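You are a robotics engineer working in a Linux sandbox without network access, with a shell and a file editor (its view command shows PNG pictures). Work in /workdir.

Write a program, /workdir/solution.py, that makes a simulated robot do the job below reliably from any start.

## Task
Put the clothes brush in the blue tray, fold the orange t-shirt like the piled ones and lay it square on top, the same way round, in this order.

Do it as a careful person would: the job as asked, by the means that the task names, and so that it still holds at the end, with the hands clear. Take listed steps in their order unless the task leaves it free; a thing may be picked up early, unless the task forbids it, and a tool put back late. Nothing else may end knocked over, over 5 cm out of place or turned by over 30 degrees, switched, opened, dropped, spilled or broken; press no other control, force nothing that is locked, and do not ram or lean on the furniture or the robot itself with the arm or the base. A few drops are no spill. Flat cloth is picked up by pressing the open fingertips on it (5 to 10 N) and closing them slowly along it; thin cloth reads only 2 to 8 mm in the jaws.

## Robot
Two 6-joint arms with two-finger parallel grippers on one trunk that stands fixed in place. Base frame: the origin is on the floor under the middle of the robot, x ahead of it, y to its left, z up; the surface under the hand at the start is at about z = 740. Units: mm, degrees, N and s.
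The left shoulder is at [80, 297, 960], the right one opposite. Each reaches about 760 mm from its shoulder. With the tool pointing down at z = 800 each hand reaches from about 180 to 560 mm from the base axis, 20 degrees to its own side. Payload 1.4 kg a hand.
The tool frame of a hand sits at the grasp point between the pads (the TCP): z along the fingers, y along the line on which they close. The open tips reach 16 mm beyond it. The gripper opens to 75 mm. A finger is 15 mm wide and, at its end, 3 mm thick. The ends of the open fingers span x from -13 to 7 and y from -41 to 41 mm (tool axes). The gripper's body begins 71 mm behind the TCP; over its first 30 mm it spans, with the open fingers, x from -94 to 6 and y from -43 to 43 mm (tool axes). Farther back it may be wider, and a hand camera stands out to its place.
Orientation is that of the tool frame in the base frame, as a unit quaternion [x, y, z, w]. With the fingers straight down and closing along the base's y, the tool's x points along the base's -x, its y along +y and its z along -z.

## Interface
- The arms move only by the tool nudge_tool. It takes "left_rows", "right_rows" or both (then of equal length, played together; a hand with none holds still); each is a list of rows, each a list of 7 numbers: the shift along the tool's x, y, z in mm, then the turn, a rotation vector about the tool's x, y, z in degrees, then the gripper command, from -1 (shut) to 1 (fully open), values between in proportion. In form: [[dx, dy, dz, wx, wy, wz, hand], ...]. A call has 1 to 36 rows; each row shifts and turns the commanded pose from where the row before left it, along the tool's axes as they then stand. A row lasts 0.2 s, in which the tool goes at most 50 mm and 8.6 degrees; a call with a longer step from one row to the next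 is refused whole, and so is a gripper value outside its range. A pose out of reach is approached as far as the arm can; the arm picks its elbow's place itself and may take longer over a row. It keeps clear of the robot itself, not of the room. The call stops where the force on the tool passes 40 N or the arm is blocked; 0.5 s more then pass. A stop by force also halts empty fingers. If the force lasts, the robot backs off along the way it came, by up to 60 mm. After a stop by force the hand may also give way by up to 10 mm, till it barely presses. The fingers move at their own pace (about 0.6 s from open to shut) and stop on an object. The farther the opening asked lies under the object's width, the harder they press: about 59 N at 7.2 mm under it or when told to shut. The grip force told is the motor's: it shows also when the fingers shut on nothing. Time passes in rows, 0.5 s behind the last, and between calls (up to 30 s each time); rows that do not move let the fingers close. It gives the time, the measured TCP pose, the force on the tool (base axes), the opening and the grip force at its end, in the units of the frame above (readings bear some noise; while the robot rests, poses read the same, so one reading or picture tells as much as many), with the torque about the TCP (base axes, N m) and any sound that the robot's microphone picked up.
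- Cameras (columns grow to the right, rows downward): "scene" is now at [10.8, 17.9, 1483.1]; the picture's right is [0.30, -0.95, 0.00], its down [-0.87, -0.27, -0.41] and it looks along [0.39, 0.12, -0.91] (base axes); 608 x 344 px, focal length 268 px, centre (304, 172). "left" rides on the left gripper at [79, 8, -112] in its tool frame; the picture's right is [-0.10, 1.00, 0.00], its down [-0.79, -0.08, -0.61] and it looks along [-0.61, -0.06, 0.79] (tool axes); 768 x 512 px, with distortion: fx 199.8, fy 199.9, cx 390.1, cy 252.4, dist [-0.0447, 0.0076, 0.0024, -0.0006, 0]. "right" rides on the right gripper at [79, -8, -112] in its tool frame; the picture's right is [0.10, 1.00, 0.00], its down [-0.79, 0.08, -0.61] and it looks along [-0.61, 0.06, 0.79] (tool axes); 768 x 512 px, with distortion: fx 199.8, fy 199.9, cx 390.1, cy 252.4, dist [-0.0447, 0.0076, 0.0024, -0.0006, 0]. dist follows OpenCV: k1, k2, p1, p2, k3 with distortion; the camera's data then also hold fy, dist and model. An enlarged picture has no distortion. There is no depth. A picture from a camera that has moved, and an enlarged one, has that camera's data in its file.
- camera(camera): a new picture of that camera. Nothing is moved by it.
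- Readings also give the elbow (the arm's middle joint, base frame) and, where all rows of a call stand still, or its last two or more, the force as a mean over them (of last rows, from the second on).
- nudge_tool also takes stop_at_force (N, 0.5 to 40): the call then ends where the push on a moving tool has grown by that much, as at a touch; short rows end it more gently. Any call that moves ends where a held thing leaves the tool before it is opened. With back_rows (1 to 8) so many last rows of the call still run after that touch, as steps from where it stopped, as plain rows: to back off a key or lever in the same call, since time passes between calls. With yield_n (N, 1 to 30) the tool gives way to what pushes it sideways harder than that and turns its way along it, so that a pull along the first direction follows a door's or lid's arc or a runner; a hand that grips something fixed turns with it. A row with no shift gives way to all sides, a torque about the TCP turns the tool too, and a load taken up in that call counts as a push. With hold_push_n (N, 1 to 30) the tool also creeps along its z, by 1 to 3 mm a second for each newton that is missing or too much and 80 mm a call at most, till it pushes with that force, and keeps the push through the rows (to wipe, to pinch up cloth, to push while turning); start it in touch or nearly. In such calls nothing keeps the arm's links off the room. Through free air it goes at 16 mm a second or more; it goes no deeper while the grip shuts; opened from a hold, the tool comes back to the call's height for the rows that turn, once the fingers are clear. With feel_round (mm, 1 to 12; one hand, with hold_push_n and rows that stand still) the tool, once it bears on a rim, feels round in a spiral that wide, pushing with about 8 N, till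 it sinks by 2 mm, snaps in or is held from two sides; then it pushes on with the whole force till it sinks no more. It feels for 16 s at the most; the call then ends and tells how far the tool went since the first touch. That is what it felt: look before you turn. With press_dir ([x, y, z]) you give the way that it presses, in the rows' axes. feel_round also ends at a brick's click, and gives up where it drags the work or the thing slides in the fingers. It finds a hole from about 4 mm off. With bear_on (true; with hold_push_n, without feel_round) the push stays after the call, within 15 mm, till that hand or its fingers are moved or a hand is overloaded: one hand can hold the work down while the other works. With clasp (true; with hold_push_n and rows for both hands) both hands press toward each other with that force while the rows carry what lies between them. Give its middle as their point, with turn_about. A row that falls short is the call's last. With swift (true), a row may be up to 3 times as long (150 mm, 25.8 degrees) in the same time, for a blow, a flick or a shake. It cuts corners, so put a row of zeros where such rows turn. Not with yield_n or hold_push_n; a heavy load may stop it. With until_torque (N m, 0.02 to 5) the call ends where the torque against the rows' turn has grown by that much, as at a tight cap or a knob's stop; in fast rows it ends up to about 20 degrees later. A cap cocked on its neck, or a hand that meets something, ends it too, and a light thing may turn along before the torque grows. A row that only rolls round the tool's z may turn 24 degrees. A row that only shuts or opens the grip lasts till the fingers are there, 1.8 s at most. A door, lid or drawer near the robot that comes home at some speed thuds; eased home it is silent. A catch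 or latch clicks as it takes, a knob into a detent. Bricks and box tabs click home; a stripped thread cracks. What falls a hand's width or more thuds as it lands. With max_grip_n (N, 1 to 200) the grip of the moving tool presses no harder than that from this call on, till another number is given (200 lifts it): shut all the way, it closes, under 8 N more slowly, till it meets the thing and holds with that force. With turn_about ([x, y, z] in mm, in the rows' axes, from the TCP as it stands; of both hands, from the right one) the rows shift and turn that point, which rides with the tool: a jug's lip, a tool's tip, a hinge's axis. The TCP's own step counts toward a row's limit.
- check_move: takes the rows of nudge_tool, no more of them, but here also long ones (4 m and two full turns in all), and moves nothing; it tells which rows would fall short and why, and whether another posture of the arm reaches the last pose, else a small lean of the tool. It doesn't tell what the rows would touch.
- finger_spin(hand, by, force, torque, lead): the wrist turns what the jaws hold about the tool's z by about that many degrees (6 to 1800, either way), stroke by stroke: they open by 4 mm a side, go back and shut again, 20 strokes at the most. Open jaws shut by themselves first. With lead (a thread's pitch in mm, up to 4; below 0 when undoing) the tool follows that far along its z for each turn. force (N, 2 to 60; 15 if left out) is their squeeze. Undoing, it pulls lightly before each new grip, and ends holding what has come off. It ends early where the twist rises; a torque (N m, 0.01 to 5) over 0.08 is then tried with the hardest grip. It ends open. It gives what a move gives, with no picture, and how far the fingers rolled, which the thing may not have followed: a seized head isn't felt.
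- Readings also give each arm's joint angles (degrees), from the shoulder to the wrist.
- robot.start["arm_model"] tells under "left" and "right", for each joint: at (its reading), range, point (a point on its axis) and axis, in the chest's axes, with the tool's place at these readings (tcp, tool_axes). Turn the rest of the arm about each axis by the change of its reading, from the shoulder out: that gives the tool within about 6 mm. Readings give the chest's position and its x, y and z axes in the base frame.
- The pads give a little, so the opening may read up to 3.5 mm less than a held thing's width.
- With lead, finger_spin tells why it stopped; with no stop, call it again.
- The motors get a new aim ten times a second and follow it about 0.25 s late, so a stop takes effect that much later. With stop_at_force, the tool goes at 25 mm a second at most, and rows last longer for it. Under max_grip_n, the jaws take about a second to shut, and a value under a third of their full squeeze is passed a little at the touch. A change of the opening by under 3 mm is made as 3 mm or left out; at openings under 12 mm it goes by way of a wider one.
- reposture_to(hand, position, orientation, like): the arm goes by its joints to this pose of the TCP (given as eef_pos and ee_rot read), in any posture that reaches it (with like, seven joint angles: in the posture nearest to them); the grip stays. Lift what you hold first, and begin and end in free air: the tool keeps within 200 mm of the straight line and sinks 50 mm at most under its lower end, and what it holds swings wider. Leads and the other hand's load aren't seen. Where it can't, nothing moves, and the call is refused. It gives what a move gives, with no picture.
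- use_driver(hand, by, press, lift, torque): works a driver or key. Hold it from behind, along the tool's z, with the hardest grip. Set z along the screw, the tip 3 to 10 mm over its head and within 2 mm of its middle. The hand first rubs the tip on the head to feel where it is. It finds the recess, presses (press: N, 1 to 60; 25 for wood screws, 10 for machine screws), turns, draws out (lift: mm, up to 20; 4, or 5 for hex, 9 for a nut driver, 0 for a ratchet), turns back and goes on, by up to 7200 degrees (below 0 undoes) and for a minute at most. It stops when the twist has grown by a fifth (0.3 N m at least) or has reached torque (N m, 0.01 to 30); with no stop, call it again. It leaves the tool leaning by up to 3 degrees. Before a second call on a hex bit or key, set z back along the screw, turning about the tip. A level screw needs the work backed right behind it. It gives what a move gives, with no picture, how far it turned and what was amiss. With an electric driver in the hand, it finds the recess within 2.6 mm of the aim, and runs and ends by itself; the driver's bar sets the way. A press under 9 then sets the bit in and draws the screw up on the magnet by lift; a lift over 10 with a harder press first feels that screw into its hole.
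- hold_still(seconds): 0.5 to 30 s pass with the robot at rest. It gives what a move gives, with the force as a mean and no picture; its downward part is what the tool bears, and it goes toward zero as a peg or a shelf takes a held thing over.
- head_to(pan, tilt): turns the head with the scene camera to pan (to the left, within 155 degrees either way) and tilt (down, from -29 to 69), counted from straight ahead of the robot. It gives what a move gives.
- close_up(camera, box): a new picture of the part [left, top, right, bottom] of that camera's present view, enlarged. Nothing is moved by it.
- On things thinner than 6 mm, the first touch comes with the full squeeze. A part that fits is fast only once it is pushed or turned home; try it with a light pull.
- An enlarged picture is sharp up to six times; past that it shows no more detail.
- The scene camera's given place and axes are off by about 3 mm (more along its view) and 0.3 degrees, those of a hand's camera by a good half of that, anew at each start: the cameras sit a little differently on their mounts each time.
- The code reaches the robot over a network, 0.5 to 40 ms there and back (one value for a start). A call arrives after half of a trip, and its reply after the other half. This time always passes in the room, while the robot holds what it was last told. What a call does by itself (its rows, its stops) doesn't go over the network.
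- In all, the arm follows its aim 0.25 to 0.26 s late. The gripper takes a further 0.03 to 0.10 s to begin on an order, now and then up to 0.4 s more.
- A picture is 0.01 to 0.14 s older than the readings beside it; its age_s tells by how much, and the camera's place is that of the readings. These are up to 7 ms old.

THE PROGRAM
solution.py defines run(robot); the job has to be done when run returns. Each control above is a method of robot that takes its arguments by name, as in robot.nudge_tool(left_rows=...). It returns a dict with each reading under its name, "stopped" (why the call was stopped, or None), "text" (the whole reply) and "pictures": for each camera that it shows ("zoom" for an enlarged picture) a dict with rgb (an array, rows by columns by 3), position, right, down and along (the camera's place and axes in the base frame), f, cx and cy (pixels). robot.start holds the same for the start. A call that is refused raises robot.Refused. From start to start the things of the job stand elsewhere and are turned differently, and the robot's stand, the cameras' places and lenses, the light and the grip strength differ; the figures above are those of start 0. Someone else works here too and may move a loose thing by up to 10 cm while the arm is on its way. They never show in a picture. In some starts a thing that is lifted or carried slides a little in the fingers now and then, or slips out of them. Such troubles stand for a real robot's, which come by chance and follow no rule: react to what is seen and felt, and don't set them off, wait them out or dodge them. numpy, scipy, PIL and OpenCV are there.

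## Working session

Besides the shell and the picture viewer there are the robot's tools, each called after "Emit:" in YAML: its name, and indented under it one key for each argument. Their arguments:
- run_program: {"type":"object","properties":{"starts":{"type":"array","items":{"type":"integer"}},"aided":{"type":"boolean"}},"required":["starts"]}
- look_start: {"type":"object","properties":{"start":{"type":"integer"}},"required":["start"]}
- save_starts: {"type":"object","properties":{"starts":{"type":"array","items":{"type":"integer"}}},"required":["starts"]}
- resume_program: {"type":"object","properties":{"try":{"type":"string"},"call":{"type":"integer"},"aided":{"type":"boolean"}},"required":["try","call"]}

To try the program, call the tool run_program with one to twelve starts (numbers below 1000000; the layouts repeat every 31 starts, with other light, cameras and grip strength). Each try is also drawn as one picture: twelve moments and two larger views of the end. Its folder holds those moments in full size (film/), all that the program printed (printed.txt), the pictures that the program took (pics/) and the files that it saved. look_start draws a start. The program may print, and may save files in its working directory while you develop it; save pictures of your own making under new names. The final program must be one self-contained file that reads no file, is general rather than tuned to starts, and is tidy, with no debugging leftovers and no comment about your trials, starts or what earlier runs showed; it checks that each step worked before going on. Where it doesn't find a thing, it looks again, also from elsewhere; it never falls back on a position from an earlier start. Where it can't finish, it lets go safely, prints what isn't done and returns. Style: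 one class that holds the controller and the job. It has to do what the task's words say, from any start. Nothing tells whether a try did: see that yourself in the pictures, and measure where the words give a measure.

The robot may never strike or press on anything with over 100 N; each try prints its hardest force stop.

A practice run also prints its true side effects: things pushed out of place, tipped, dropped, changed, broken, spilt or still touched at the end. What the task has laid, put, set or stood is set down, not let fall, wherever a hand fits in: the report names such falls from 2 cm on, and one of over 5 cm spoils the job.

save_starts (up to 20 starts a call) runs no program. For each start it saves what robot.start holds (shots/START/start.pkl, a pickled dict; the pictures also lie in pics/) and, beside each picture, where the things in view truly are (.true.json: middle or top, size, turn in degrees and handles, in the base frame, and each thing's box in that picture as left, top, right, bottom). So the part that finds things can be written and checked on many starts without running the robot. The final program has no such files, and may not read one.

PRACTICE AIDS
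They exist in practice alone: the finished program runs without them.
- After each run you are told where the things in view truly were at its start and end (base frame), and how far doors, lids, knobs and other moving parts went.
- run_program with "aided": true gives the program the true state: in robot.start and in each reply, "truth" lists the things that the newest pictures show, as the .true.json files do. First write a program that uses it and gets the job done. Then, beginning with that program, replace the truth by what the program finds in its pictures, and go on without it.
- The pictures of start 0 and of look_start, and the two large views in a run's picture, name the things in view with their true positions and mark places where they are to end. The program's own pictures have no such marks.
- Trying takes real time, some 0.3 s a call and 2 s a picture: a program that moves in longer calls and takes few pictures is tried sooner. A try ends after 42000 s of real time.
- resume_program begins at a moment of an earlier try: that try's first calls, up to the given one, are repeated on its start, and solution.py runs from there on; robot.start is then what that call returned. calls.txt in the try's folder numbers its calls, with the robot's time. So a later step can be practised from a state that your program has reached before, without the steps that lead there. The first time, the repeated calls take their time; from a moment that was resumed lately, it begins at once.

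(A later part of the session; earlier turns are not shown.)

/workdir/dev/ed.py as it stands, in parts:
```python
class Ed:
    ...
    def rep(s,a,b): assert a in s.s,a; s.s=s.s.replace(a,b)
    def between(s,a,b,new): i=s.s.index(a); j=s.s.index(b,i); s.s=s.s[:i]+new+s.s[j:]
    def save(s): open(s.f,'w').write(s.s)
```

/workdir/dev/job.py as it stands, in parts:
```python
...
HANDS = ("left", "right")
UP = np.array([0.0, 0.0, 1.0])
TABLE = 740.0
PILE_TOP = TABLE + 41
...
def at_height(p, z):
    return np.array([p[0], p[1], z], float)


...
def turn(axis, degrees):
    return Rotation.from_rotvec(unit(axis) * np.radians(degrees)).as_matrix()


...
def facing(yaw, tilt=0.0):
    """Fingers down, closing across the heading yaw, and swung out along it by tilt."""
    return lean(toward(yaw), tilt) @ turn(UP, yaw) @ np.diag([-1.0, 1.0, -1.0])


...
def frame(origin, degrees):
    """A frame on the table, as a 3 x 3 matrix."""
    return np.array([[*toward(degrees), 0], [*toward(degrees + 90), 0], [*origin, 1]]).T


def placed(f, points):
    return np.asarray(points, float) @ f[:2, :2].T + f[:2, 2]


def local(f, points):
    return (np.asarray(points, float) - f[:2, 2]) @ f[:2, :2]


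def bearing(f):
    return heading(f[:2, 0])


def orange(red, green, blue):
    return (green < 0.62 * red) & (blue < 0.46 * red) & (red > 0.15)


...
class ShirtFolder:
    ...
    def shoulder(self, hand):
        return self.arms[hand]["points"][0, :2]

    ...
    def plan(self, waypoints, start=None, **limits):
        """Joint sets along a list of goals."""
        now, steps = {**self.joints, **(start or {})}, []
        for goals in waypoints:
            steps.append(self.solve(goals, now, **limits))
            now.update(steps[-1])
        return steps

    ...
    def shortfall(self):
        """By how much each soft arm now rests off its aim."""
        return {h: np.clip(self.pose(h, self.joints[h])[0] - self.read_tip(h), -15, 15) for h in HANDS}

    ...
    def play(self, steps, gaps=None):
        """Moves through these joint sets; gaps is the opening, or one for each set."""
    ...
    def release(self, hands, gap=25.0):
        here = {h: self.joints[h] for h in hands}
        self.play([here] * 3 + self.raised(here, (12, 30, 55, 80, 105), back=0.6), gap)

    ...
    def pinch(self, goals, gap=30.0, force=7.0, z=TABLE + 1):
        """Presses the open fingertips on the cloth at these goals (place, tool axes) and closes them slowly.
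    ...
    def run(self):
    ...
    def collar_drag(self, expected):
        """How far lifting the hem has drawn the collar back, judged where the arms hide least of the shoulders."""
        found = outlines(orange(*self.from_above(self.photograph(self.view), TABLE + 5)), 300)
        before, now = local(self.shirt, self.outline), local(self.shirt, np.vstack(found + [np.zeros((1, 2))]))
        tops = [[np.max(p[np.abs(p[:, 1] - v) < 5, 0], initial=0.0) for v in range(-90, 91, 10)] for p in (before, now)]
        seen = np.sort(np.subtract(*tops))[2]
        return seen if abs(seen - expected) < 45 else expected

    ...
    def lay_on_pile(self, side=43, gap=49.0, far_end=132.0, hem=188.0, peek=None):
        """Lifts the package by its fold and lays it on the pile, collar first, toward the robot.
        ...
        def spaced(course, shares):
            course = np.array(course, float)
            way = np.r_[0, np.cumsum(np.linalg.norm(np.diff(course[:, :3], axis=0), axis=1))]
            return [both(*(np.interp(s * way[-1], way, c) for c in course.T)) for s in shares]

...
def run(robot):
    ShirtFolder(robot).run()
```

```bash
cd /workdir; sed -n 760,940p dev/job.py; cat dev/harness.py; cat dev/full.py; cat solution.py; cat dev/fin.py; cat dev/lg.sh; cat dev/ed.py
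```

```text
        first, offset = self.pinch({"left": (start, wish)})["left"]
        last = lean(outward, 45) @ facing(ahead + side * yaw_end, self.tilt_for("left", end, -5))
        radius = abs((start - end) @ outward) / 2
        arc = [{"left": (at_height(start + offset + (end - start) * (1 - np.cos(np.pi * s)) / 2,
                                   TABLE + 4 + 14 * s + rise * radius * np.sin(np.pi * s)), blend(first, last, s))}
               for s in np.linspace(0, 1, int(radius / 14) + 5)[1:]]
        self.play(self.plan(arc))
        self.release(["left"])

    def centre_line(self):
        """Sets the shirt's frame on the middle of the strip that it has become; gives the strip's length."""
        for _ in range(2):
            spots = np.linspace(25, 430, 10)
            middles = [(self.edge(1, u - 3, u + 3) - self.edge(-1, u - 3, u + 3)) / 2 for u in spots]
            slope, offset = np.polyfit(spots, middles, 1)
            self.shirt = self.shirt @ frame([0, offset], np.degrees(slope))
        u, v = local(self.shirt, self.outline).T
        hem = np.median(u[(u < 60) & (np.abs(v) < 70)])
        self.shirt = self.shirt @ frame([hem, 0], 0)
        return u.max() - hem

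    def fold_in_half(self):
        for _ in range(4):
            length = box_of(self.outline, bearing(self.shirt))[1]
            if abs(length - FOLDED_SIZE[0]) < 50:
                return
            if length < 400:
                break
            self.attempt(self.lay_hem_on_collar)
            self.outline = self.search("t-shirt", self.find_shirt)
        raise Halt("the t-shirt does not fold in half")

    def lay_hem_on_collar(self, lift=245.0):
        """Lifts the hem by both corners, sees where that leaves the collar, and lays the hem there."""
        length, ahead = self.centre_line(), bearing(self.shirt)
        across = {"left": self.edge(1, 10, 30) - 20, "right": 20 - self.edge(-1, 10, 30)}
        tilts, farther = {"left": -15, "right": 25}, {"left": 0, "right": 5}
        u, v = local(self.shirt, self.outline).T
        grips = self.pinch({h: (placed(self.shirt, [u[np.abs(v - a) < 8].min() + 12, a]), facing(ahead + 90, tilts[h]))
                            for h, a in across.items()})

        def both(along, height, pitch=10):
            return {h: (at_height(placed(self.shirt, [along, across[h]]) + offset, TABLE + height),
                        lean(toward(ahead), pitch) @ rot) for h, (rot, offset) in grips.items()}

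        self.play(self.plan([both(12 + 8 * s, lift * s, 10 * s) for s in np.linspace(0, 1, 17)[1:]]))
        end = length - self.collar_drag(0.52 * lift) - 23
        self.play(self.plan([both(end - d, min(lift, 26 + 0.93 * d + 15 * np.sin(np.pi * min(1, d / 240))))
                             for d in np.linspace(end - 20, 8, 19)[1:]]))
        lag = self.shortfall()
        last = {h: (p + lag[h] * [1, 1, 0] + [farther[h], 0, 0], r) for h, (p, r) in both(end, 26).items()}
        self.play(self.plan([last] * 2))
        self.release(HANDS)

    def collar_drag(self, expected):
        """How far lifting the hem has drawn the collar back, judged where the arms hide least of the shoulders."""
        found = outlines(orange(*self.from_above(self.photograph(self.view), TABLE + 5)), 300)
        before, now = local(self.shirt, self.outline), local(self.shirt, np.vstack(found + [np.zeros((1, 2))]))
        tops = [[np.max(p[np.abs(p[:, 1] - v) < 5, 0], initial=0.0) for v in range(-90, 91, 10)] for p in (before, now)]
        seen = np.sort(np.subtract(*tops))[2]
        return seen if abs(seen - expected) < 45 else expected

    def stack_shirt(self):
        for _ in range(3):
            self.turn_round()
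            model = self.inspect_pile(PILE_TOP - 2)[1]
            self.attempt(self.lay_on_pile)
            self.park()
            self.outline = self.find_shirt(self.photograph())
            if self.outline is None:
                return self.check_stack(model)
        raise Halt("the folded t-shirt cannot be picked up")

    def check_stack(self, model):
        outline, top = self.inspect_pile(PILE_TOP + 12)
        if top is None:
            raise Halt("the t-shirt does not lie face up")
        if model is not None and np.linalg.norm(top[:2, 2] - model[:2, 2]) > 55:
            raise Halt("the t-shirt does not lie like the one under it")
        overhang = (np.abs(local(self.things["pile"], outline)).max(0) - np.array(FOLDED_SIZE) / 2).max()
        if overhang > 32 or abs(wrapped(bearing(top) - bearing(self.things["pile"]))) > 15:
            raise Halt("the t-shirt does not lie square on the pile")

    def measure_package(self, expected):
        """Sets the frame of the folded shirt: its middle, with u running from the straight fold to the collar."""
        box, options = box_of(self.outline)[0], []
        for quarter in range(4):
            f = box @ frame([0, 0], 90 * quarter)
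            u, v = local(f, self.outline).T
            spots = np.linspace(v.min(), v.max(), 21)[2:-2]
            near, far = (np.array([pick(u[np.abs(v - s) < 3]) for s in spots]) for pick in (np.min, np.max))
            line = np.polyfit(spots, near, 1)
            doubt = np.std(near - np.polyval(line, spots)) - np.std(far) / 3 + abs(wrapped(bearing(f) - expected)) / 8
            options.append((doubt, f @ frame([0, 0], -np.degrees(line[0]))))
        f = min(options, key=lambda o: o[0])[1]
        points = local(f, self.outline)
        self.shirt = f @ frame((points.min(0) + points.max(0)) / 2, 0)

    def turn_round(self, grip=0.88):
        """Twists the package clockwise under the left hand till its collar points at the robot.

        The cloth follows the hand's turn by the share grip.
        """
        expected = bearing(self.shirt)
        for _ in range(6):
            self.measure_package(expected)
            goal = np.array([max(365.0, self.front + 150), max(40.0, self.things["pile"][1, 2] + 312)])
            missing, centre = wrapped(174 - bearing(self.shirt) + 90) - 90, self.shirt[:2, 2]
            stretch = np.linalg.norm(placed(self.shirt, [-112, 55]) - self.shoulder("right"))
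            stroke, detour = np.clip(missing / grip, -220, 220), 120.0
            if abs(missing) < 20:
                if np.linalg.norm(goal - centre) < 60:
                    if stretch < 550:
                        return
                    goal = centre - (stretch - 528) * toward(20)
                stroke, detour = 0.0, 1.0
            yaw = heading((centre + goal) / 2 - self.shoulder("left")) - stroke / 2
            self.attempt(self.slide, {"left": (centre, yaw)}, frame(goal, stroke) @ frame(-centre, 0), stroke, detour)
            self.outline, expected = self.search("t-shirt", self.find_shirt), bearing(self.shirt) + stroke * grip
        raise Halt("the folded t-shirt does not turn round")

    def lay_on_pile(self, side=43, gap=49.0, far_end=132.0, hem=188.0, peek=None):
        """Lifts the package by its fold and lays it on the pile, collar first, toward the robot.

        The hands hold it well inside the corners, where the folded-in sleeves hang in balance.
        """
        package, pile = self.shirt @ frame([0, 0], 180), self.things["pile"]
        u, v = local(package, self.outline).T
        ahead, fold = bearing(package), v[u > u.max() - 60]
        across, tilts = {"left": fold.max() - side, "right": fold.min() + side}, {"left": 37, "right": -25}
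        beyond = np.linalg.norm(placed(pile, [far_end, across["left"]]) - self.shoulder("left")) - 768
        across["left"] += np.clip(1.2 * beyond, 0, side - 28)
        along = {h: u[np.abs(v - a) < 8].max() - 13 for h, a in across.items()}
        grips = self.pinch({h: (placed(package, [along[h], across[h]]), facing(ahead - 90, tilts[h])) for h in HANDS},
                           gap, 8.0, TABLE + 5)
        held = np.array([np.mean(list(along.values())), (fold.max() + fold.min()) / 2])
        middle, near_end = placed(package, held), 46 - np.ptp(u) / 2

        def both(x, y, z, angle, apart):
            places = {h: [along[h], across[h] + apart * s] - held for h, s in zip(HANDS, (1, -1))}
            return {h: (at_height(placed(frame([x, y], angle), places[h]) + offset, z), turn(UP, angle - ahead) @ rot)
                    for h, (rot, offset) in grips.items()}

        def over_pile(forward, height, apart=0.0):
            return (*placed(pile, [forward, 0]), PILE_TOP + height, bearing(pile), apart)

        def spaced(course, shares):
            course = np.array(course, float)
            way = np.r_[0, np.cumsum(np.linalg.norm(np.diff(course[:, :3], axis=0), axis=1))]
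            return [both(*(np.interp(s * way[-1], way, c) for c in course.T)) for s in shares]

        far = over_pile(far_end, np.ptp(u))
        lifted = (*(middle - 40 * toward(ahead)), far[2], ahead, 0)
        lift = [(*middle, TABLE + 5, ahead, 0), (*(middle - 30 * toward(ahead)), TABLE + 90, ahead, 0), lifted]
        eased = (1 - np.cos(np.linspace(0, np.pi, int(np.linalg.norm(np.subtract(far, lifted)[:2]) / 50) + 5)[1:])) / 2
        self.play(self.plan(spaced(lift, [0.04, 0.12, 0.24, 0.38, 0.52, 0.66, 0.8, 0.92, 1])
                            + spaced([lifted, far], eased)))
        # The hem is let down on the pile's far edge. What still hangs then forms a catenary,
        # kept taut by the friction of what already lies.
        span = far_end - near_end
        lying = np.linspace(1, span - 15, 30)
        pull, free = 0.4 * lying, span - lying
        progress, heights = (lying + pull * np.arcsinh(free / pull)) / span, (np.hypot(free, pull) - pull) * hem / span
        lay = [far] + [over_pile(far_end - span * s, z + 22 * s, 3 * s) for s, z in zip(progress, heights)]
        lag, shares = self.shortfall(), 1 - np.linspace(1, 0, 17) ** 1.3
        level = dict(zip(HANDS, np.array([0.5, -0.5]) * (lag["left"][2] - lag["right"][2])))
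        self.play(self.plan([{h: (p + level[h] * (1 - s ** 2) * UP, r) for h, (p, r) in goals.items()}
                             for s, goals in zip(shares, spaced(lay, shares))]))
        peek and peek("held")
        # The opened fingers brush the pinched edge flat, as far as the chest allows.
        lag, stroke = self.shortfall(), np.clip(pile[0, 2] + near_end - 196, 0, 40)
        sweep = [{h: (p + lag[h] * UP, r) for h, (p, r) in both(*over_pile(near_end - stroke * s, 18, 3 + 20 * s)).items()}
                 for s in np.linspace(0.125, 1, 5)]
        self.play([dict(self.joints)] * 3 + self.plan(sweep), 35.0)
        self.release(HANDS, 35.0)


def run(robot):
    ShirtFolder(robot).run()
import os,sys,time,pickle,builtins,re,traceback,glob
import job,vis
from job import *
def log(*a):
    with open('log.txt','a') as f: builtins.print(*a,file=f)
def startno(): return int(re.search(r'start(\d+)',os.getcwd())[1])
KEEP=('aim','joints','astray','gap','shirt','outline','front','things','cuffs','rest','arms')
class Rob:
    """counts and logs the calls"""
    def __init__(s,r,n=0): s.r=r; s.start=r.start; s.Refused=r.Refused; s.n=n; s.c=None; s.t0=time.time()
    def __getattr__(s,name):
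        f=getattr(s.r,name)
        def g(**k):
            s.n+=1; r=f(**k)
            if name in('nudge_tool','reposture_to'):
                fr=[x.name for x in traceback.extract_stack()[:-1] if x.name not in('play','g','attempt','<lambda>')]
                o=f"{s.n} [{r['clock']:.1f}/{time.time()-s.t0:.0f}] {fr[-1]} {'REPOSTURE ' if name[0]=='r' else ''}{r['stopped'] or ''}"
                for h in HANDS:
                    if h+'_rows' in k or k.get('hand')==h:
                        p=np.array(r[h+'_eef_pos']); R=Rotation.from_quat(r[h+'_ee_rot']).as_matrix()
                        o+=f" | {h[0]} {np.round(p+R@TIP).astype(int)} z{np.round(R[:,2],2)} F{np.round(r[h+'_contact_force']).astype(int)} w{r[h+'_grip_width']}"
                log(o)
                for l in r['text'].split('\n'):
                    kk=l.split(':')[0]
                    if not any(x in kk for x in ('clock','_eef','_ee_rot','_force','_torque','_grip','_joint','_elbow','joints allow','chest','head pan','_mean','truth','stops so far')): log('      !',l)
            return r
        return g
class Dev(ShirtFolder):
    def __init__(s,robot,resume=None):
        """resume: (try, name of a saved mark)"""
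        saved=pickle.load(open(f'/workdir/runs/{resume[0]}/mark_{resume[1]}.pkl','rb')) if resume else None
        R=Rob(robot,saved['n'] if saved else 0)
        if saved: R.start=saved['start']
        ShirtFolder.__init__(s,R); s.k=0; s.nudge=None
        if saved:
            for k in KEEP:
                if k in saved: setattr(s,k,saved[k])
            s.state=saved['state']; s.view=saved['view']; s.scene=saved['scene']
    def mark(s,name):
        strip=lambda d:{k:v for k,v in d.items() if k not in('pictures','truth')}
        d={k:getattr(s,k) for k in KEEP if hasattr(s,k)}; d.update(n=s.robot.n,start=strip(s.robot.start),state=strip(s.state),view=s.view,scene=s.scene)
        pickle.dump(d,open(f'mark_{name}.pkl','wb')); log('MARK',name,s.robot.n)
    def photograph(s,view=VIEWS[0],*a):
        p=ShirtFolder.photograph(s,view,*a); s.last=p
        fr=[x.name for x in traceback.extract_stack()[:-1] if x.name not in('search','attempt','<lambda>','photograph','follow_shirt')]
        s.k+=1; tag=fr[-1]
        if tag in('moved',): vis.save(f'c{s.k:02d}_{fr[-2]}.png',p['rgb'])
        elif tag in('collar_drag',): vis.save(f'x{s.k:02d}_{tag}.png',p['rgb'])
        elif tag=='inspect_pile': s.draw_pile(p,'print')
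        else: vis.save(f'x{s.k:02d}_{tag}.png',vis.topdown(p,170,800,-560,560,z=745,s=1.0))
        return p
    def attempt(s,action,*a):
        try: action(*a)
        except Setback as e: log('SETBACK',action.__name__,e); s.let_go()
    def find_things(s,p,names):
        f=ShirtFolder.find_things(s,p,names)
        log('things',f and {k:(s.things[k][:2,2].round().tolist(),float(round(bearing(s.things[k]),1)),np.round(box_of(f[k])[1:]).tolist()) for k in f}); return f
    def follow_shirt(s,motion=np.eye(3)):
        ShirtFolder.follow_shirt(s,motion); us=[15,70,130,190,250,310,370,420,455]
        log('shirt',s.shirt[:2,2].round(),round(bearing(s.shirt),1),'L',[int(s.edge(1,u-2,u+2)) for u in us],'R',[int(s.edge(-1,u-2,u+2)) for u in us])
    def search(s,name,finder):
        f=ShirtFolder.search(s,name,finder)
        if name=='t-shirt' and area(f)<75000:
            b=box_of(f); log('package',b[0][:2,2].round(),round(bearing(b[0]),1),np.round(b[1:]),'fill',round(area(f)/b[1]/b[2],3))
        return f
    def collar_drag(s,e):
        r=ShirtFolder.collar_drag(s,e); log('collar drag expected',round(e),'used',round(r)); return r
    def inspect_pile(s,z):
        o,f=ShirtFolder.inspect_pile(s,z); l=local(s.things['pile'],o); h=np.array(FOLDED_SIZE)/2
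        log('stack print',f is not None and (local(s.things['pile'],f[:2,2]).round().tolist(),float(round(bearing(f)-bearing(s.things['pile']),1))),'far,left',(l.max(0)-h).round(),'near,right',(-l.min(0)-h).round()); return o,f
    def measure_package(s,e):
        ShirtFolder.measure_package(s,e); log('packframe',s.shirt[:2,2].round(),round(bearing(s.shirt),1),np.ptp(local(s.shirt,s.outline),axis=0).round())
    def measure_shirt(s):
        ShirtFolder.measure_shirt(s); log('flat',s.shirt[:2,2].round(),round(bearing(s.shirt),1))
    def sight_error(s,hand,spot,**k):
        orig=s.from_above; got=[]
        s.from_above=lambda *a:(got.append(orig(*a)),got[-1])[1]
        r=ShirtFolder.sight_error(s,hand,spot,**k); del s.from_above
        im=np.clip(got[0].transpose(1,2,0)*200,0,255).astype(np.uint8)[::-1,::-1]; im=cv2.resize(im,None,fx=2,fy=2); w=im.shape[0]//2
        for o,col in ((0*r,(0,0,255)),(r,(0,255,0))):
            K=w-2*(s.outline+o-np.round(spot)); cv2.polylines(im,[K[:,::-1].astype(np.int32)],True,col,1)
        cv2.circle(im,(w,w),3,(255,255,0)); vis.save(f'h{s.k:02d}_{hand}.png',im); log('sight',hand,np.round(spot),r.round()); return r
    def fold_shirt(s): s.mark('flat'); ShirtFolder.fold_shirt(s)
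    def fold_in_half(s): s.mark('strip'); ShirtFolder.fold_in_half(s)
    def turn_round(s): s.mark('half'); ShirtFolder.turn_round(s); s.mark('turned')
    def pile_picture(s,name='pile',park=True):
        park and s.park(); c=s.things['pile'][:2,2]
        px=s.project(s.scene,[[c[0]+x,c[1]+y,TABLE+30] for x in(-170,190) for y in(-180,180)]); size=s.scene['rgb'].shape[1::-1]
        p=s.robot.close_up(camera='scene',box=np.r_[np.clip(px.min(0),0,size),np.clip(px.max(0),0,size)].tolist())['pictures']['zoom']
        s.draw_pile(p,name)
    def draw_pile(s,p,name):
        c=s.things['pile'][:2,2]; x0,x1,y0,y1=int(c[0])-160,int(c[0])+170,int(c[1])-160,int(c[1])+160
        im=vis.topdown(p,x0,x1,y0,y1,z=795,s=1.5,grid=False).copy()
        K=placed(s.things['pile'],np.array([[1,1],[1,-1],[-1,-1],[-1,1]])/2*FOLDED_SIZE)
        cv2.polylines(im,[np.c_[(y1-K[:,1])*1.5,(x1-K[:,0])*1.5].astype(np.int32)],True,(0,255,0),1)
        s.k+=1; vis.save(f'x{s.k:02d}_{name}.png',im)
    def top_view(s):
        c=s.things['pile'][:2,2]
        q=s.reach({'right':(np.array([c[0]+40,c[1],930.]),facing(0,-15))}); s.play(s.transit(q),75.)
        p=s.robot.camera(camera='right')['pictures']['right']
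        x0,x1,y0,y1=int(c[0])-160,int(c[0])+170,int(c[1])-160,int(c[1])+160
        v=s.from_above(p,783,(x0,x1),(y0,y1)); m=cv2.morphologyEx(orange(*v).astype(np.uint8),cv2.MORPH_OPEN,np.ones((3,3),np.uint8))
        cs=[k for k in cv2.findContours(m,cv2.RETR_EXTERNAL,cv2.CHAIN_APPROX_NONE)[0] if cv2.contourArea(k)>300]
        X,Y=np.meshgrid(np.arange(x0,x1,2/3),np.arange(y0,y1,2/3),indexing='ij'); px=s.project(p,np.stack([X,Y,X*0+783],-1)).astype(np.float32)-0.5
        im=np.ascontiguousarray(cv2.remap(p['rgb'],px[...,0],px[...,1],cv2.INTER_CUBIC)[::-1,::-1])
        if cs:
            o=np.vstack(cs)[:,0,::-1]+np.array([x0,y0],float); f=s.things['pile']; l=local(f,o); f=f@frame((l.min(0)+l.max(0))/2,0)
            b=box_of(o,0); log('TOP size',np.ptp(l,axis=0).round(),'box',np.round(b[1:]),'angle',round(bearing(b[0])-bearing(f),1),'cam',np.round(p['position']-[*c,0]))
            K=placed(f,np.array([[1,1],[1,-1],[-1,-1],[-1,1]])/2*FOLDED_SIZE)
            cv2.polylines(im,[np.c_[(y1-K[:,1])*1.5,(x1-K[:,0])*1.5].astype(np.int32)],True,(0,255,0),1)
        s.k+=1; vis.save(f'x{s.k:02d}_top.png',im); s.park()
    def peek(s,name):
        s.snap(name,((150,750),(-620,200)) if name!='hang' else ((150,750),(-300,400)))
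    def lay_on_pile(s,**k): ShirtFolder.lay_on_pile(s,**{'peek':s.peek,**k})
    def film(s,cuts):
        '''splits the 17-step lay and takes side pictures'''
        play=s.play
        def shot():
            s.k+=1; p=s.robot.camera(camera='left')['pictures']['left']; P=s.things['pile']
            U,Z=np.meshgrid(np.arange(240,-130,-1.),np.arange(1060,740,-1.))
            px=s.project(p,np.concatenate([placed(P,np.stack([U,U*0+85],-1)),Z[...,None]],-1)).astype(np.float32)-.5
            im=cv2.remap(p['rgb'],px[...,0],px[...,1],cv2.INTER_LINEAR); cv2.rectangle(im,(240-122,1060-781),(240+122,319),(0,255,0))
            vis.save(f'x{s.k:02d}_side.png',im); s.snap('back',((200,700),(P[1,2]-230,P[1,2]+170)))
        def p(steps,gaps=None):
            if len(steps)==17 and gaps is None and traceback.extract_stack()[-2].name=='lay_on_pile':
                for a,b in zip([0]+cuts,cuts+[17]): play(steps[a:b]); b<17 and shot()
            else: play(steps,gaps)
        s.play=p
    def bye(s):
        s.park(); s.robot.head_to(pan=80,tilt=-20)
    def snap(s,name,box=((150,800),(-560,400))):
        px=s.project(s.scene,[[x,y,TABLE] for x in box[0] for y in box[1]]); size=s.scene['rgb'].shape[1::-1]
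        p=s.robot.close_up(camera='scene',box=np.r_[np.clip(px.min(0),0,size),np.clip(px.max(0),0,size)].tolist())['pictures']['zoom']
        s.k+=1; vis.save(f'x{s.k:02d}_{name}.png',p['rgb'])
    def see(s): s.outline=s.search('t-shirt',s.find_shirt)
def variant(first): return int(os.path.basename(os.getcwd())[:3])-first
import sys; sys.path.insert(0,'/workdir/dev')
from harness import *
def run(robot):
    c=Dev(robot); c.run(); c.pile_picture(); c.top_view()
import sys; sys.path.insert(0,'/workdir/dev')
from harness import *
def run(robot):
    st=startno()
    c=Dev(robot,(f'039_start{st}','turned')); c.see(); c.film([1,3,5,7,9])
    c.lay_on_pile(); c.inspect_pile(PILE_TOP+12)
# fin.py RUN... : the last enlarged picture of each try, mapped in the true frame of the pile
from dry import *
import vis,glob,sys,re,os
ims=[]; k=-1
for a in sys.argv[1:]:
  if a[0]=='-': k=int(a); continue
  for d in sorted(glob.glob(f'/workdir/runs/{a}*')):
    n=int(re.search(r'start(\d+)',d)[1]); P=layout(n)[0]['pile']
    p=vis.loadpic(sorted(glob.glob(f'{d}/pics/*zoom.png'))[k]); V,U=np.meshgrid(np.arange(150,-150,-1.),np.arange(165,-160,-1.))
    px=vis.project(p,np.concatenate([placed(P,np.stack([U,V],-1)),U[...,None]*0+792],-1)).astype(np.float32)-.5
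    im=cv2.remap(p['rgb'],px[...,0],px[...,1],cv2.INTER_LINEAR); w=np.percentile(im.reshape(-1,3),93,axis=0); im=np.clip(im*(215/w),0,255).astype(np.uint8)
    cv2.rectangle(im,(150-107,165-122),(150+107,165+122),(0,255,0))
    for sv in(-1,1):
        for su in(-1,1):
            c=(150+sv*132,165+su*147); cv2.line(im,c,(c[0]-sv*30,c[1]),(0,0,255)); cv2.line(im,c,(c[0],c[1]-su*30),(0,0,255))
    cv2.putText(im,f'{os.path.basename(d).replace("_start",":")} L{n%31}',(90,12),0,0.42,(0,0,0),1); ims.append(im)
cols=min(len(ims),6); ims+=[ims[0]*0]*(-len(ims)%cols)
vis.save('/workdir/dev/t.png',np.vstack([np.hstack(ims[i:i+cols]) for i in range(0,len(ims),cols)]))
# lg.sh RUN : short logs
for d in /workdir/runs/$1_*; do echo "== $(basename $d) $(cat $d/printed.txt | head -3)"; grep -E "^(${2:-shirt|sight|package|packframe|SETBACK|TOP|stack| +!})" $d/log.txt | sed -e 's/\. / /g; s/\.\]/]/g; s/  */ /g; s/, /,/g' | cut -c1-130; done
class Ed:
    def __init__(s,f): s.f=f; s.s=open(f).read()
    def rep(s,a,b): assert a in s.s,a; s.s=s.s.replace(a,b)
    def between(s,a,b,new): i=s.s.index(a); j=s.s.index(b,i); s.s=s.s[:i]+new+s.s[j:]
    def save(s): open(s.f,'w').write(s.s)
```

```bash
cd /workdir; diff <(sed -n '/def stack_shirt/,$p' dev/job_v5.py) <(sed -n '/def stack_shirt/,$p' dev/job.py); ls runs | tail -30; ls dev
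```

```text
43c43
<         for _ in range(5):
---
>         for _ in range(6):
46,49c46,54
<             missing, centre = wrapped(178 - bearing(self.shirt) + 90) - 90, self.shirt[:2, 2]
<             if abs(missing) < 20 and np.linalg.norm(goal - centre) < 60:
<                 return
<             stroke = np.clip(missing / grip, -220, 220)
---
>             missing, centre = wrapped(174 - bearing(self.shirt) + 90) - 90, self.shirt[:2, 2]
>             stretch = np.linalg.norm(placed(self.shirt, [-112, 55]) - self.shoulder("right"))
>             stroke, detour = np.clip(missing / grip, -220, 220), 120.0
>             if abs(missing) < 20:
>                 if np.linalg.norm(goal - centre) < 60:
>                     if stretch < 550:
>                         return
>                     goal = centre - (stretch - 528) * toward(20)
>                 stroke, detour = 0.0, 1.0
51c56
<             self.attempt(self.slide, {"left": (centre, yaw)}, frame(goal, stroke) @ frame(-centre, 0), stroke, 120.0)
---
>             self.attempt(self.slide, {"left": (centre, yaw)}, frame(goal, stroke) @ frame(-centre, 0), stroke, detour)
55,56c60,64
<     def lay_on_pile(self):
<         """Lifts the package by the corners of its fold and lays it on the pile, collar first, toward the robot."""
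---
>     def lay_on_pile(self, side=43, gap=49.0, far_end=132.0, hem=188.0, peek=None):
>         """Lifts the package by its fold and lays it on the pile, collar first, toward the robot.
> 
>         The hands hold it well inside the corners, where the folded-in sleeves hang in balance.
>         """
60,68c68,80
<         across, tilts = {"left": fold.max() - 22, "right": fold.min() + 22}, {"left": 35, "right": -25}
<         spots = {h: placed(package, [u[np.abs(v - a) < 8].max() - 12, a]) for h, a in across.items()}
<         grips = self.pinch({h: (p, facing(ahead - 90, tilts[h])) for h, p in spots.items()}, 45.0, 8.0, TABLE + 5)
<         middle = np.mean(list(spots.values()), 0)
<         hang, final = np.ptp(u) - 22, 57 - np.ptp(u) / 2
< 
<         def both(x, y, z, angle):
<             return {h: (at_height(placed(frame([x, y], angle), local(frame(middle, ahead), spots[h])) + offset, z),
<                         turn(UP, angle - ahead) @ rot) for h, (rot, offset) in grips.items()}
---
>         across, tilts = {"left": fold.max() - side, "right": fold.min() + side}, {"left": 37, "right": -25}
>         beyond = np.linalg.norm(placed(pile, [far_end, across["left"]]) - self.shoulder("left")) - 768
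>         across["left"] += np.clip(1.2 * beyond, 0, side - 28)
>         along = {h: u[np.abs(v - a) < 8].max() - 13 for h, a in across.items()}
>         grips = self.pinch({h: (placed(package, [along[h], across[h]]), facing(ahead - 90, tilts[h])) for h in HANDS},
>                            gap, 8.0, TABLE + 5)
>         held = np.array([np.mean(list(along.values())), (fold.max() + fold.min()) / 2])
>         middle, near_end = placed(package, held), 46 - np.ptp(u) / 2
> 
>         def both(x, y, z, angle, apart):
>             places = {h: [along[h], across[h] + apart * s] - held for h, s in zip(HANDS, (1, -1))}
>             return {h: (at_height(placed(frame([x, y], angle), places[h]) + offset, z), turn(UP, angle - ahead) @ rot)
>                     for h, (rot, offset) in grips.items()}
70,71c82,83
<         def over_pile(along, height):
<             return (*placed(pile, [along, 0]), PILE_TOP + height, bearing(pile))
---
>         def over_pile(forward, height, apart=0.0):
>             return (*placed(pile, [forward, 0]), PILE_TOP + height, bearing(pile), apart)
78,85c90,92
<         # What still hangs forms a catenary, kept taut by the friction of what already lies.
<         lying = np.linspace(1, hang - 15, 30)
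<         pull, free = 0.4 * lying, hang - lying
<         progress, heights = (lying + pull * np.arcsinh(free / pull)) / hang, np.hypot(free, pull) - pull
<         far = over_pile(final + hang - 6, hang + 25)
<         lay = [far] + [over_pile(final + (hang - 6) * (1 - s), z + 22 * s) for s, z in zip(progress, heights)]
<         lifted = (*(middle - 40 * toward(ahead)), far[2], ahead)
<         lift = [(*middle, TABLE + 5, ahead), (*(middle - 30 * toward(ahead)), TABLE + 90, ahead), lifted]
---
>         far = over_pile(far_end, np.ptp(u))
>         lifted = (*(middle - 40 * toward(ahead)), far[2], ahead, 0)
>         lift = [(*middle, TABLE + 5, ahead, 0), (*(middle - 30 * toward(ahead)), TABLE + 90, ahead, 0), lifted]
88,92c95,111
<                             + spaced([lifted, far], eased) + spaced(lay, 1 - np.linspace(1, 0, 17)[1:] ** 1.3)))
<         # The opened fingers brush the pinched edge flat.
<         lag = self.shortfall()
<         sweep = [{h: (p + lag[h] * UP, r) for h, (p, r) in both(*over_pile(final - d, 18)).items()}
<                  for d in np.linspace(5, 40, 5)]
---
>                             + spaced([lifted, far], eased)))
>         # The hem is let down on the pile's far edge. What still hangs then forms a catenary,
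>         # kept taut by the friction of what already lies.
>         span = far_end - near_end
>         lying = np.linspace(1, span - 15, 30)
>         pull, free = 0.4 * lying, span - lying
>         progress, heights = (lying + pull * np.arcsinh(free / pull)) / span, (np.hypot(free, pull) - pull) * hem / span
>         lay = [far] + [over_pile(far_end - span * s, z + 22 * s, 3 * s) for s, z in zip(progress, heights)]
>         lag, shares = self.shortfall(), 1 - np.linspace(1, 0, 17) ** 1.3
>         level = dict(zip(HANDS, np.array([0.5, -0.5]) * (lag["left"][2] - lag["right"][2])))
>         self.play(self.plan([{h: (p + level[h] * (1 - s ** 2) * UP, r) for h, (p, r) in goals.items()}
>                              for s, goals in zip(shares, spaced(lay, shares))]))
>         peek and peek("held")
>         # The opened fingers brush the pinched edge flat, as far as the chest allows.
>         lag, stroke = self.shortfall(), np.clip(pile[0, 2] + near_end - 196, 0, 40)
>         sweep = [{h: (p + lag[h] * UP, r) for h, (p, r) in both(*over_pile(near_end - stroke * s, 18, 3 + 20 * s)).items()}
>                  for s in np.linspace(0.125, 1, 5)]
025_start545
025_start551
026_start551
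027_start551
028_start551
029_start551
030_start551
031_start551
032_start559
032_start563
032_start568
032_start574
032_start579
032_start586
033_start590
034_start563
035_start568
036_start563
037_start574
038_start579
039_start591
039_start594
039_start603
039_start607
039_start608
039_start610
040_start608
041_start608
042_start608
043_start607
__pycache__
col.py
colfit.py
colmodel.pkl
colmodel_mir.pkl
colq.pkl
core.py
core_old.py
crop.py
dry.py
e2.py
ed.py
exp.py
fin.py
full.py
harness.py
job.py
job_v1.py
job_v2.py
job_v3.py
job_v4.py
job_v5.py
kin.py
lg.sh
lib.py
m0.png
m16.png
m24.png
m8.png
mont.py
multi.sh
row.py
summ.py
t.png
t1.py
t10.py
t2.py
t3.py
t4.py
t5.py
t6.py
t7.py
t8.py
t9.py
tmp
tmp_tray.py
u.png
vis.py
```

```bash
cd /workdir/dev; cp job.py job_v6.py; cat > e3.py <<'EOF'
from ed import Ed
e=Ed('job.py')
e.between('    def lay_on_pile(self, side=43','def run(robot):','''    def lay_on_pile(self, inside=42.0):
        """Lifts the package by its fold and lays it on the pile, collar first, toward the robot.

        The hands hold it well inside the corners, where the folded-in sleeves hang in balance.
        """
        package, pile = self.shirt @ frame([0, 0], 180), self.things["pile"]
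        u, v = local(package, self.outline).T
        ahead, fold, hang = bearing(package), v[u > u.max() - 60], np.ptp(u) - 22
        near_end = 46 - np.ptp(u) / 2
        far_end = near_end + hang - 6
        across, tilts = {"left": fold.max() - inside, "right": fold.min() + inside}, {"left": 37, "right": -25}
        beyond = np.linalg.norm(placed(pile, [far_end, across["left"]]) - self.shoulder("left")) - 768
        across["left"] += np.clip(1.2 * beyond, 0, inside - 28)
        along = {h: u[np.abs(v - a) < 8].max() - 13 for h, a in across.items()}
        grips = self.pinch({h: (placed(package, [along[h], across[h]]), facing(ahead - 90, tilts[h])) for h in HANDS},
                           47.0, 8.0, TABLE + 5)
        held = np.array([np.mean(list(along.values())), (fold.max() + fold.min()) / 2])

        def both(x, y, z, angle, apart):
            places = {h: [along[h], across[h] + apart * s] - held for h, s in zip(HANDS, (1, -1))}
            return {h: (at_height(placed(frame([x, y], angle), places[h]) + offset, z), turn(UP, angle - ahead) @ rot)
                    for h, (rot, offset) in grips.items()}

        def over_table(back, z):
            return (*placed(package, held - [back, 0]), z, ahead, 0.0)

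        def over_pile(forward, height, apart=0.0):
            return (*placed(pile, [forward, 0]), PILE_TOP + height, bearing(pile), apart)

        far = over_pile(far_end, hang + 25)
        lift = [over_table(0, TABLE + 5), over_table(30, TABLE + 90), over_table(40, far[2])]
        carry = np.linspace(0, np.pi, int(np.linalg.norm(np.subtract(far, lift[-1])[:2]) / 50) + 5)[1:]
        course = (spaced(lift, [0.04, 0.12, 0.24, 0.38, 0.52, 0.66, 0.8, 0.92, 1])
                  + spaced([lift[-1], far], (1 - np.cos(carry)) / 2))
        self.play(self.plan([both(*point) for point in course]))

        # The soft arms sag by different amounts, so the hands are levelled for the way down.
        lag, shares = self.shortfall(), 1 - np.linspace(1, 0, 17) ** 1.3
        level = dict(zip(HANDS, np.array([0.5, -0.5]) * (lag["left"][2] - lag["right"][2])))
        lay = [far] + [over_pile(far_end + (near_end - far_end) * s, z + 22 * s, 3 * s) for s, z in drape(hang)]
        self.play(self.plan([{h: (p + level[h] * (1 - s ** 2) * UP, r) for h, (p, r) in both(*point).items()}
                             for s, point in zip(shares, spaced(lay, shares))]))

        # The opened fingers brush the pinched edge flat, as far as the chest allows.
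        lag, stroke = self.shortfall(), np.clip(pile[0, 2] + near_end - 196, 0, 40)
        sweep = [both(*over_pile(near_end - stroke * s, 18, 3 + 20 * s)) for s in np.linspace(0.125, 1, 5)]
        sweep = [{h: (p + lag[h] * UP, r) for h, (p, r) in goals.items()} for goals in sweep]
        self.play([dict(self.joints)] * 3 + self.plan(sweep), 35.0)
        self.release(HANDS, 35.0)


''')
e.rep('''def orange(red, green, blue):''','''def spaced(course, shares):
    """The points at these shares of the length of a course, whose points begin with x, y and z."""
    course = np.array(course, float)
    way = np.r_[0, np.cumsum(np.linalg.norm(np.diff(course[:, :3], axis=0), axis=1))]
    return [[np.interp(s * way[-1], way, column) for column in course.T] for s in shares]


def drape(hang, friction=0.4):
    """The way that lays hanging cloth of this length down flat, as pairs of the share of the way and the height.

    What still hangs forms a catenary, kept taut by the friction of what already lies.
    """
    lying = np.linspace(1, hang - 15, 30)
    pull, free = friction * lying, hang - lying
    return zip((lying + pull * np.arcsinh(free / pull)) / hang, np.hypot(free, pull) - pull)


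def orange(red, green, blue):''')
e.rep("self.collar_drag(0.52 * lift) - 23","self.collar_drag(0.52 * lift) - 22")
e.save()
e=Ed('harness.py')
e.rep("    def lay_on_pile(s,**k): ShirtFolder.lay_on_pile(s,**{'peek':s.peek,**k})\n","")
e.save()
EOF
python e3.py; cp full.py ../solution.py; python -c "import job"; cat t1.py | head -40; cat dry.py | head -60
```

```text
from dry import *
import sys
for n in map(int,sys.argv[1:]):
    c=D(); c.things,F=layout(n); print(n,F[:2,2].round(),c.things['pile'][:2,2])
    c.name='brush'; c.move_brush({'brush':0,'tray':0}); c.park()
    c.search=lambda *a:flat(F)
    def side(s):
        c.outline=flat(c.shirt); c.name=f'hem{s}'
        c.flip(s,placed(c.shirt,[24,s*170]),[24,s*(2*HEM_LINE[s]-170)],0,0,0.8); c.park(); c.name=f'sleeve{s}'
        u,v=c.cuffs[s]; c.flip(s,placed(c.shirt,[u-35,v-s*33]),[u,2*s*SLEEVE_LINE[s]-v],35,-25,0.65); c.park(); c.shirt=frame([-6,0],0)@c.shirt
        if s<0: c.outline=poly([(0,90),(485,105),(485,-105),(0,-90)],c.shirt)
        c.name='slide'
    def follow(m): c.shirt=m@c.shirt; c.outline=placed(m,c.outline); c.park(); print('   slid to',c.shirt[:2,2].round())
    def half(): c.name='half'; c.lay_hem_on_collar(); c.park()
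    c.follow_shirt=follow; c.fold_side=side; c.fold_in_half=half; c.fold_shirt()
    goal=np.array([max(365,c.front+150),max(40,c.things['pile'][1,2]+312)]); P=placed(c.shirt,[250,0]); c.name='twist'
    c.slide({'left':(P,heading((P+goal)/2-c.shoulder('left'))+105)},frame(goal,-210)@frame(-P,0),-210,120); c.park()
    for a in (170,185):
        c.shirt=frame(goal,a); c.outline=rect(c.shirt,-125,125); c.name=f'carry{a}'; c.lay_on_pile(); c.park()
"""offline stand-in for the robot: plays rows exactly, to see what the planner does"""
import pickle,numpy as np,json,traceback
from job import *
class Rob:
    start=pickle.load(open('/workdir/shots/0/start.pkl','rb'))
    class Refused(Exception): pass
class D(ShirtFolder):
    verbose=False; lim=(4,25,-5,30)
    def plan(s,w,start=None,**k):
        st=ShirtFolder.plan(s,w,start,**k)
        if 'margin' not in k and w:
            s.miss=max(s.miss,max(np.linalg.norm(s.pose(h,q[h])[0]-g[h][0]) for q,g in zip(st,w) for h in g))
            for h in w[0]: s.dR[h]=max(s.dR[h],max(np.degrees(np.linalg.norm(rotvec(s.pose(h,q[h])[1].T@g[h][1]))) for q,g in zip(st,w)))
        return st
    def reach(s,g,**k):
        q=ShirtFolder.reach(s,g,**k)
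        if k:
            s.miss=max(s.miss,max(np.linalg.norm(s.pose(h,q[h])[0]-g[h][0]) for h in g))
            for h in g: s.dR[h]=max(s.dR[h],np.degrees(np.linalg.norm(rotvec(s.pose(h,q[h])[1].T@g[h][1]))))
        return q
    def __init__(s):
        s.miss=0; s.dR=dict(left=0,right=0); ShirtFolder.__init__(s,Rob()); s.joints.update(s.rest); s.rows=0; s.name=''
        for h in HANDS: s.aim[h]=[a[0] for a in s.forward(h,s.rest[h])[:2]]
    def play(s,steps,gaps=None):
        rows,ends=s.rows_for(steps,gaps if isinstance(gaps,list) else [gaps]*len(steps)); worst=99; jump=0
        for st in steps:
            jump=max(jump,max(np.degrees(np.abs(st[h]-s.joints[h])).max() for h in st))
            s.joints.update(st); worst=min(worst,s.room({h:s.forward(h,s.joints[h])[2] for h in HANDS}).min())
        s.aim.update(ends[-1][0]); s.state=dict(s.state,left_grip_width=3,right_grip_width=38); s.rows+=len(ends)
        fr=[x.name for x in traceback.extract_stack()[:-1] if x.name not in('attempt','<module>')]
        if s.verbose or s.miss>s.lim[0] or max(s.dR.values())>s.lim[1] or worst<s.lim[2] or jump>s.lim[3]:
            print(f"   {s.name} {'/'.join(fr[-2:])}: rows {len(ends)} room {worst:.0f} miss {s.miss:.0f} dR {s.dR['left']:.0f}/{s.dR['right']:.0f} jump {jump:.0f}")
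        s.miss=0; s.dR=dict(left=0,right=0)
    def moved(s,*a): return False
    def shortfall(s): return {h:np.zeros(3) for h in HANDS}
    def collar_drag(s,e): return e
    def sight_error(s,*a): return np.zeros(2)
def poly(P,F):
    P=np.array(P,float); P=np.vstack([P,P[:1]])
    return placed(F,np.vstack([np.linspace(a,b,int(np.linalg.norm(a-b))+1) for a,b in zip(P,P[1:])]))
def flat(F):
    P=np.array([(0,0),(0,182),(291,185),(281,222),(380,275),(492,56),(477,0)],float); return poly(np.vstack([P,P[-2:0:-1]*[1,-1]]),F)
def rect(F,u0,u1,w=210): return poly([(u0,w/2),(u1,w/2),(u1,-w/2),(u0,-w/2)],F)
def truth(n):
    T={}
    for f in ('scene','left','right'):
        for t in json.load(open(f'/workdir/shots/{n%31}/pics/000_{f}.true.json'))['things']:
            if t['name']=='folded club shirt' and t['centre'][2]<765: t['name']='lower'
            T.setdefault(t['name'],t)
    return T
def layout(n):
    T=truth(n); o={}
    o['brush']=frame(T['clothes brush']['centre'][:2],wrapped(T['clothes brush']['yaw'],180))
    o['tray']=frame(T['tee tray']['top'][:2],wrapped(T['tee tray']['yaw'],180))
    p=T.get('folded club shirt') or T['lower']; o['pile']=frame(p['centre'][:2],wrapped(p['yaw']+90,180))
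    c=np.array(T['orange t-shirt']['own_corners'])[:,:2]; return o,frame((c[0]+c[1])/2,heading(c[1]-c[0])-90)
```

```bash
cd /workdir/dev; python t1.py 5 18 19 2>&1 | cut -c1-140 | head -40; sed -i 's/c.pile_picture(); c.top_view()/c.pile_picture(park=True)/' full.py; cp full.py ../solution.py; cat ../solution.py
```

```text
5 [294. 227.] [ 421. -230.]
   slid to [256.  62.]
   carry170 lay_on_pile: rows 21 room 39 miss 0 dR 29/27 jump 11
   carry170 lay_on_pile: rows 17 room 42 miss 0 dR 29/27 jump 12
   carry185 lay_on_pile: rows 20 room 44 miss 0 dR 29/23 jump 10
   carry185 lay_on_pile: rows 17 room 47 miss 0 dR 29/23 jump 12
18 [240.  56.] [ 356. -413.]
   slid to [234. 179.]
   slid to [246.  62.]
   carry170 lay_on_pile: rows 25 room 76 miss 0 dR 55/32 jump 14
   carry170 lay_on_pile: rows 17 room 52 miss 0 dR 55/32 jump 8
   carry185 lay_on_pile: rows 25 room 74 miss 0 dR 55/28 jump 15
   carry185 lay_on_pile: rows 17 room 52 miss 0 dR 55/28 jump 8
19 [194. 227.] [ 306. -269.]
   slid to [248.  63.]
import sys; sys.path.insert(0,'/workdir/dev')
from harness import *
def run(robot):
    c=Dev(robot); c.run(); c.pile_picture(park=True)
```

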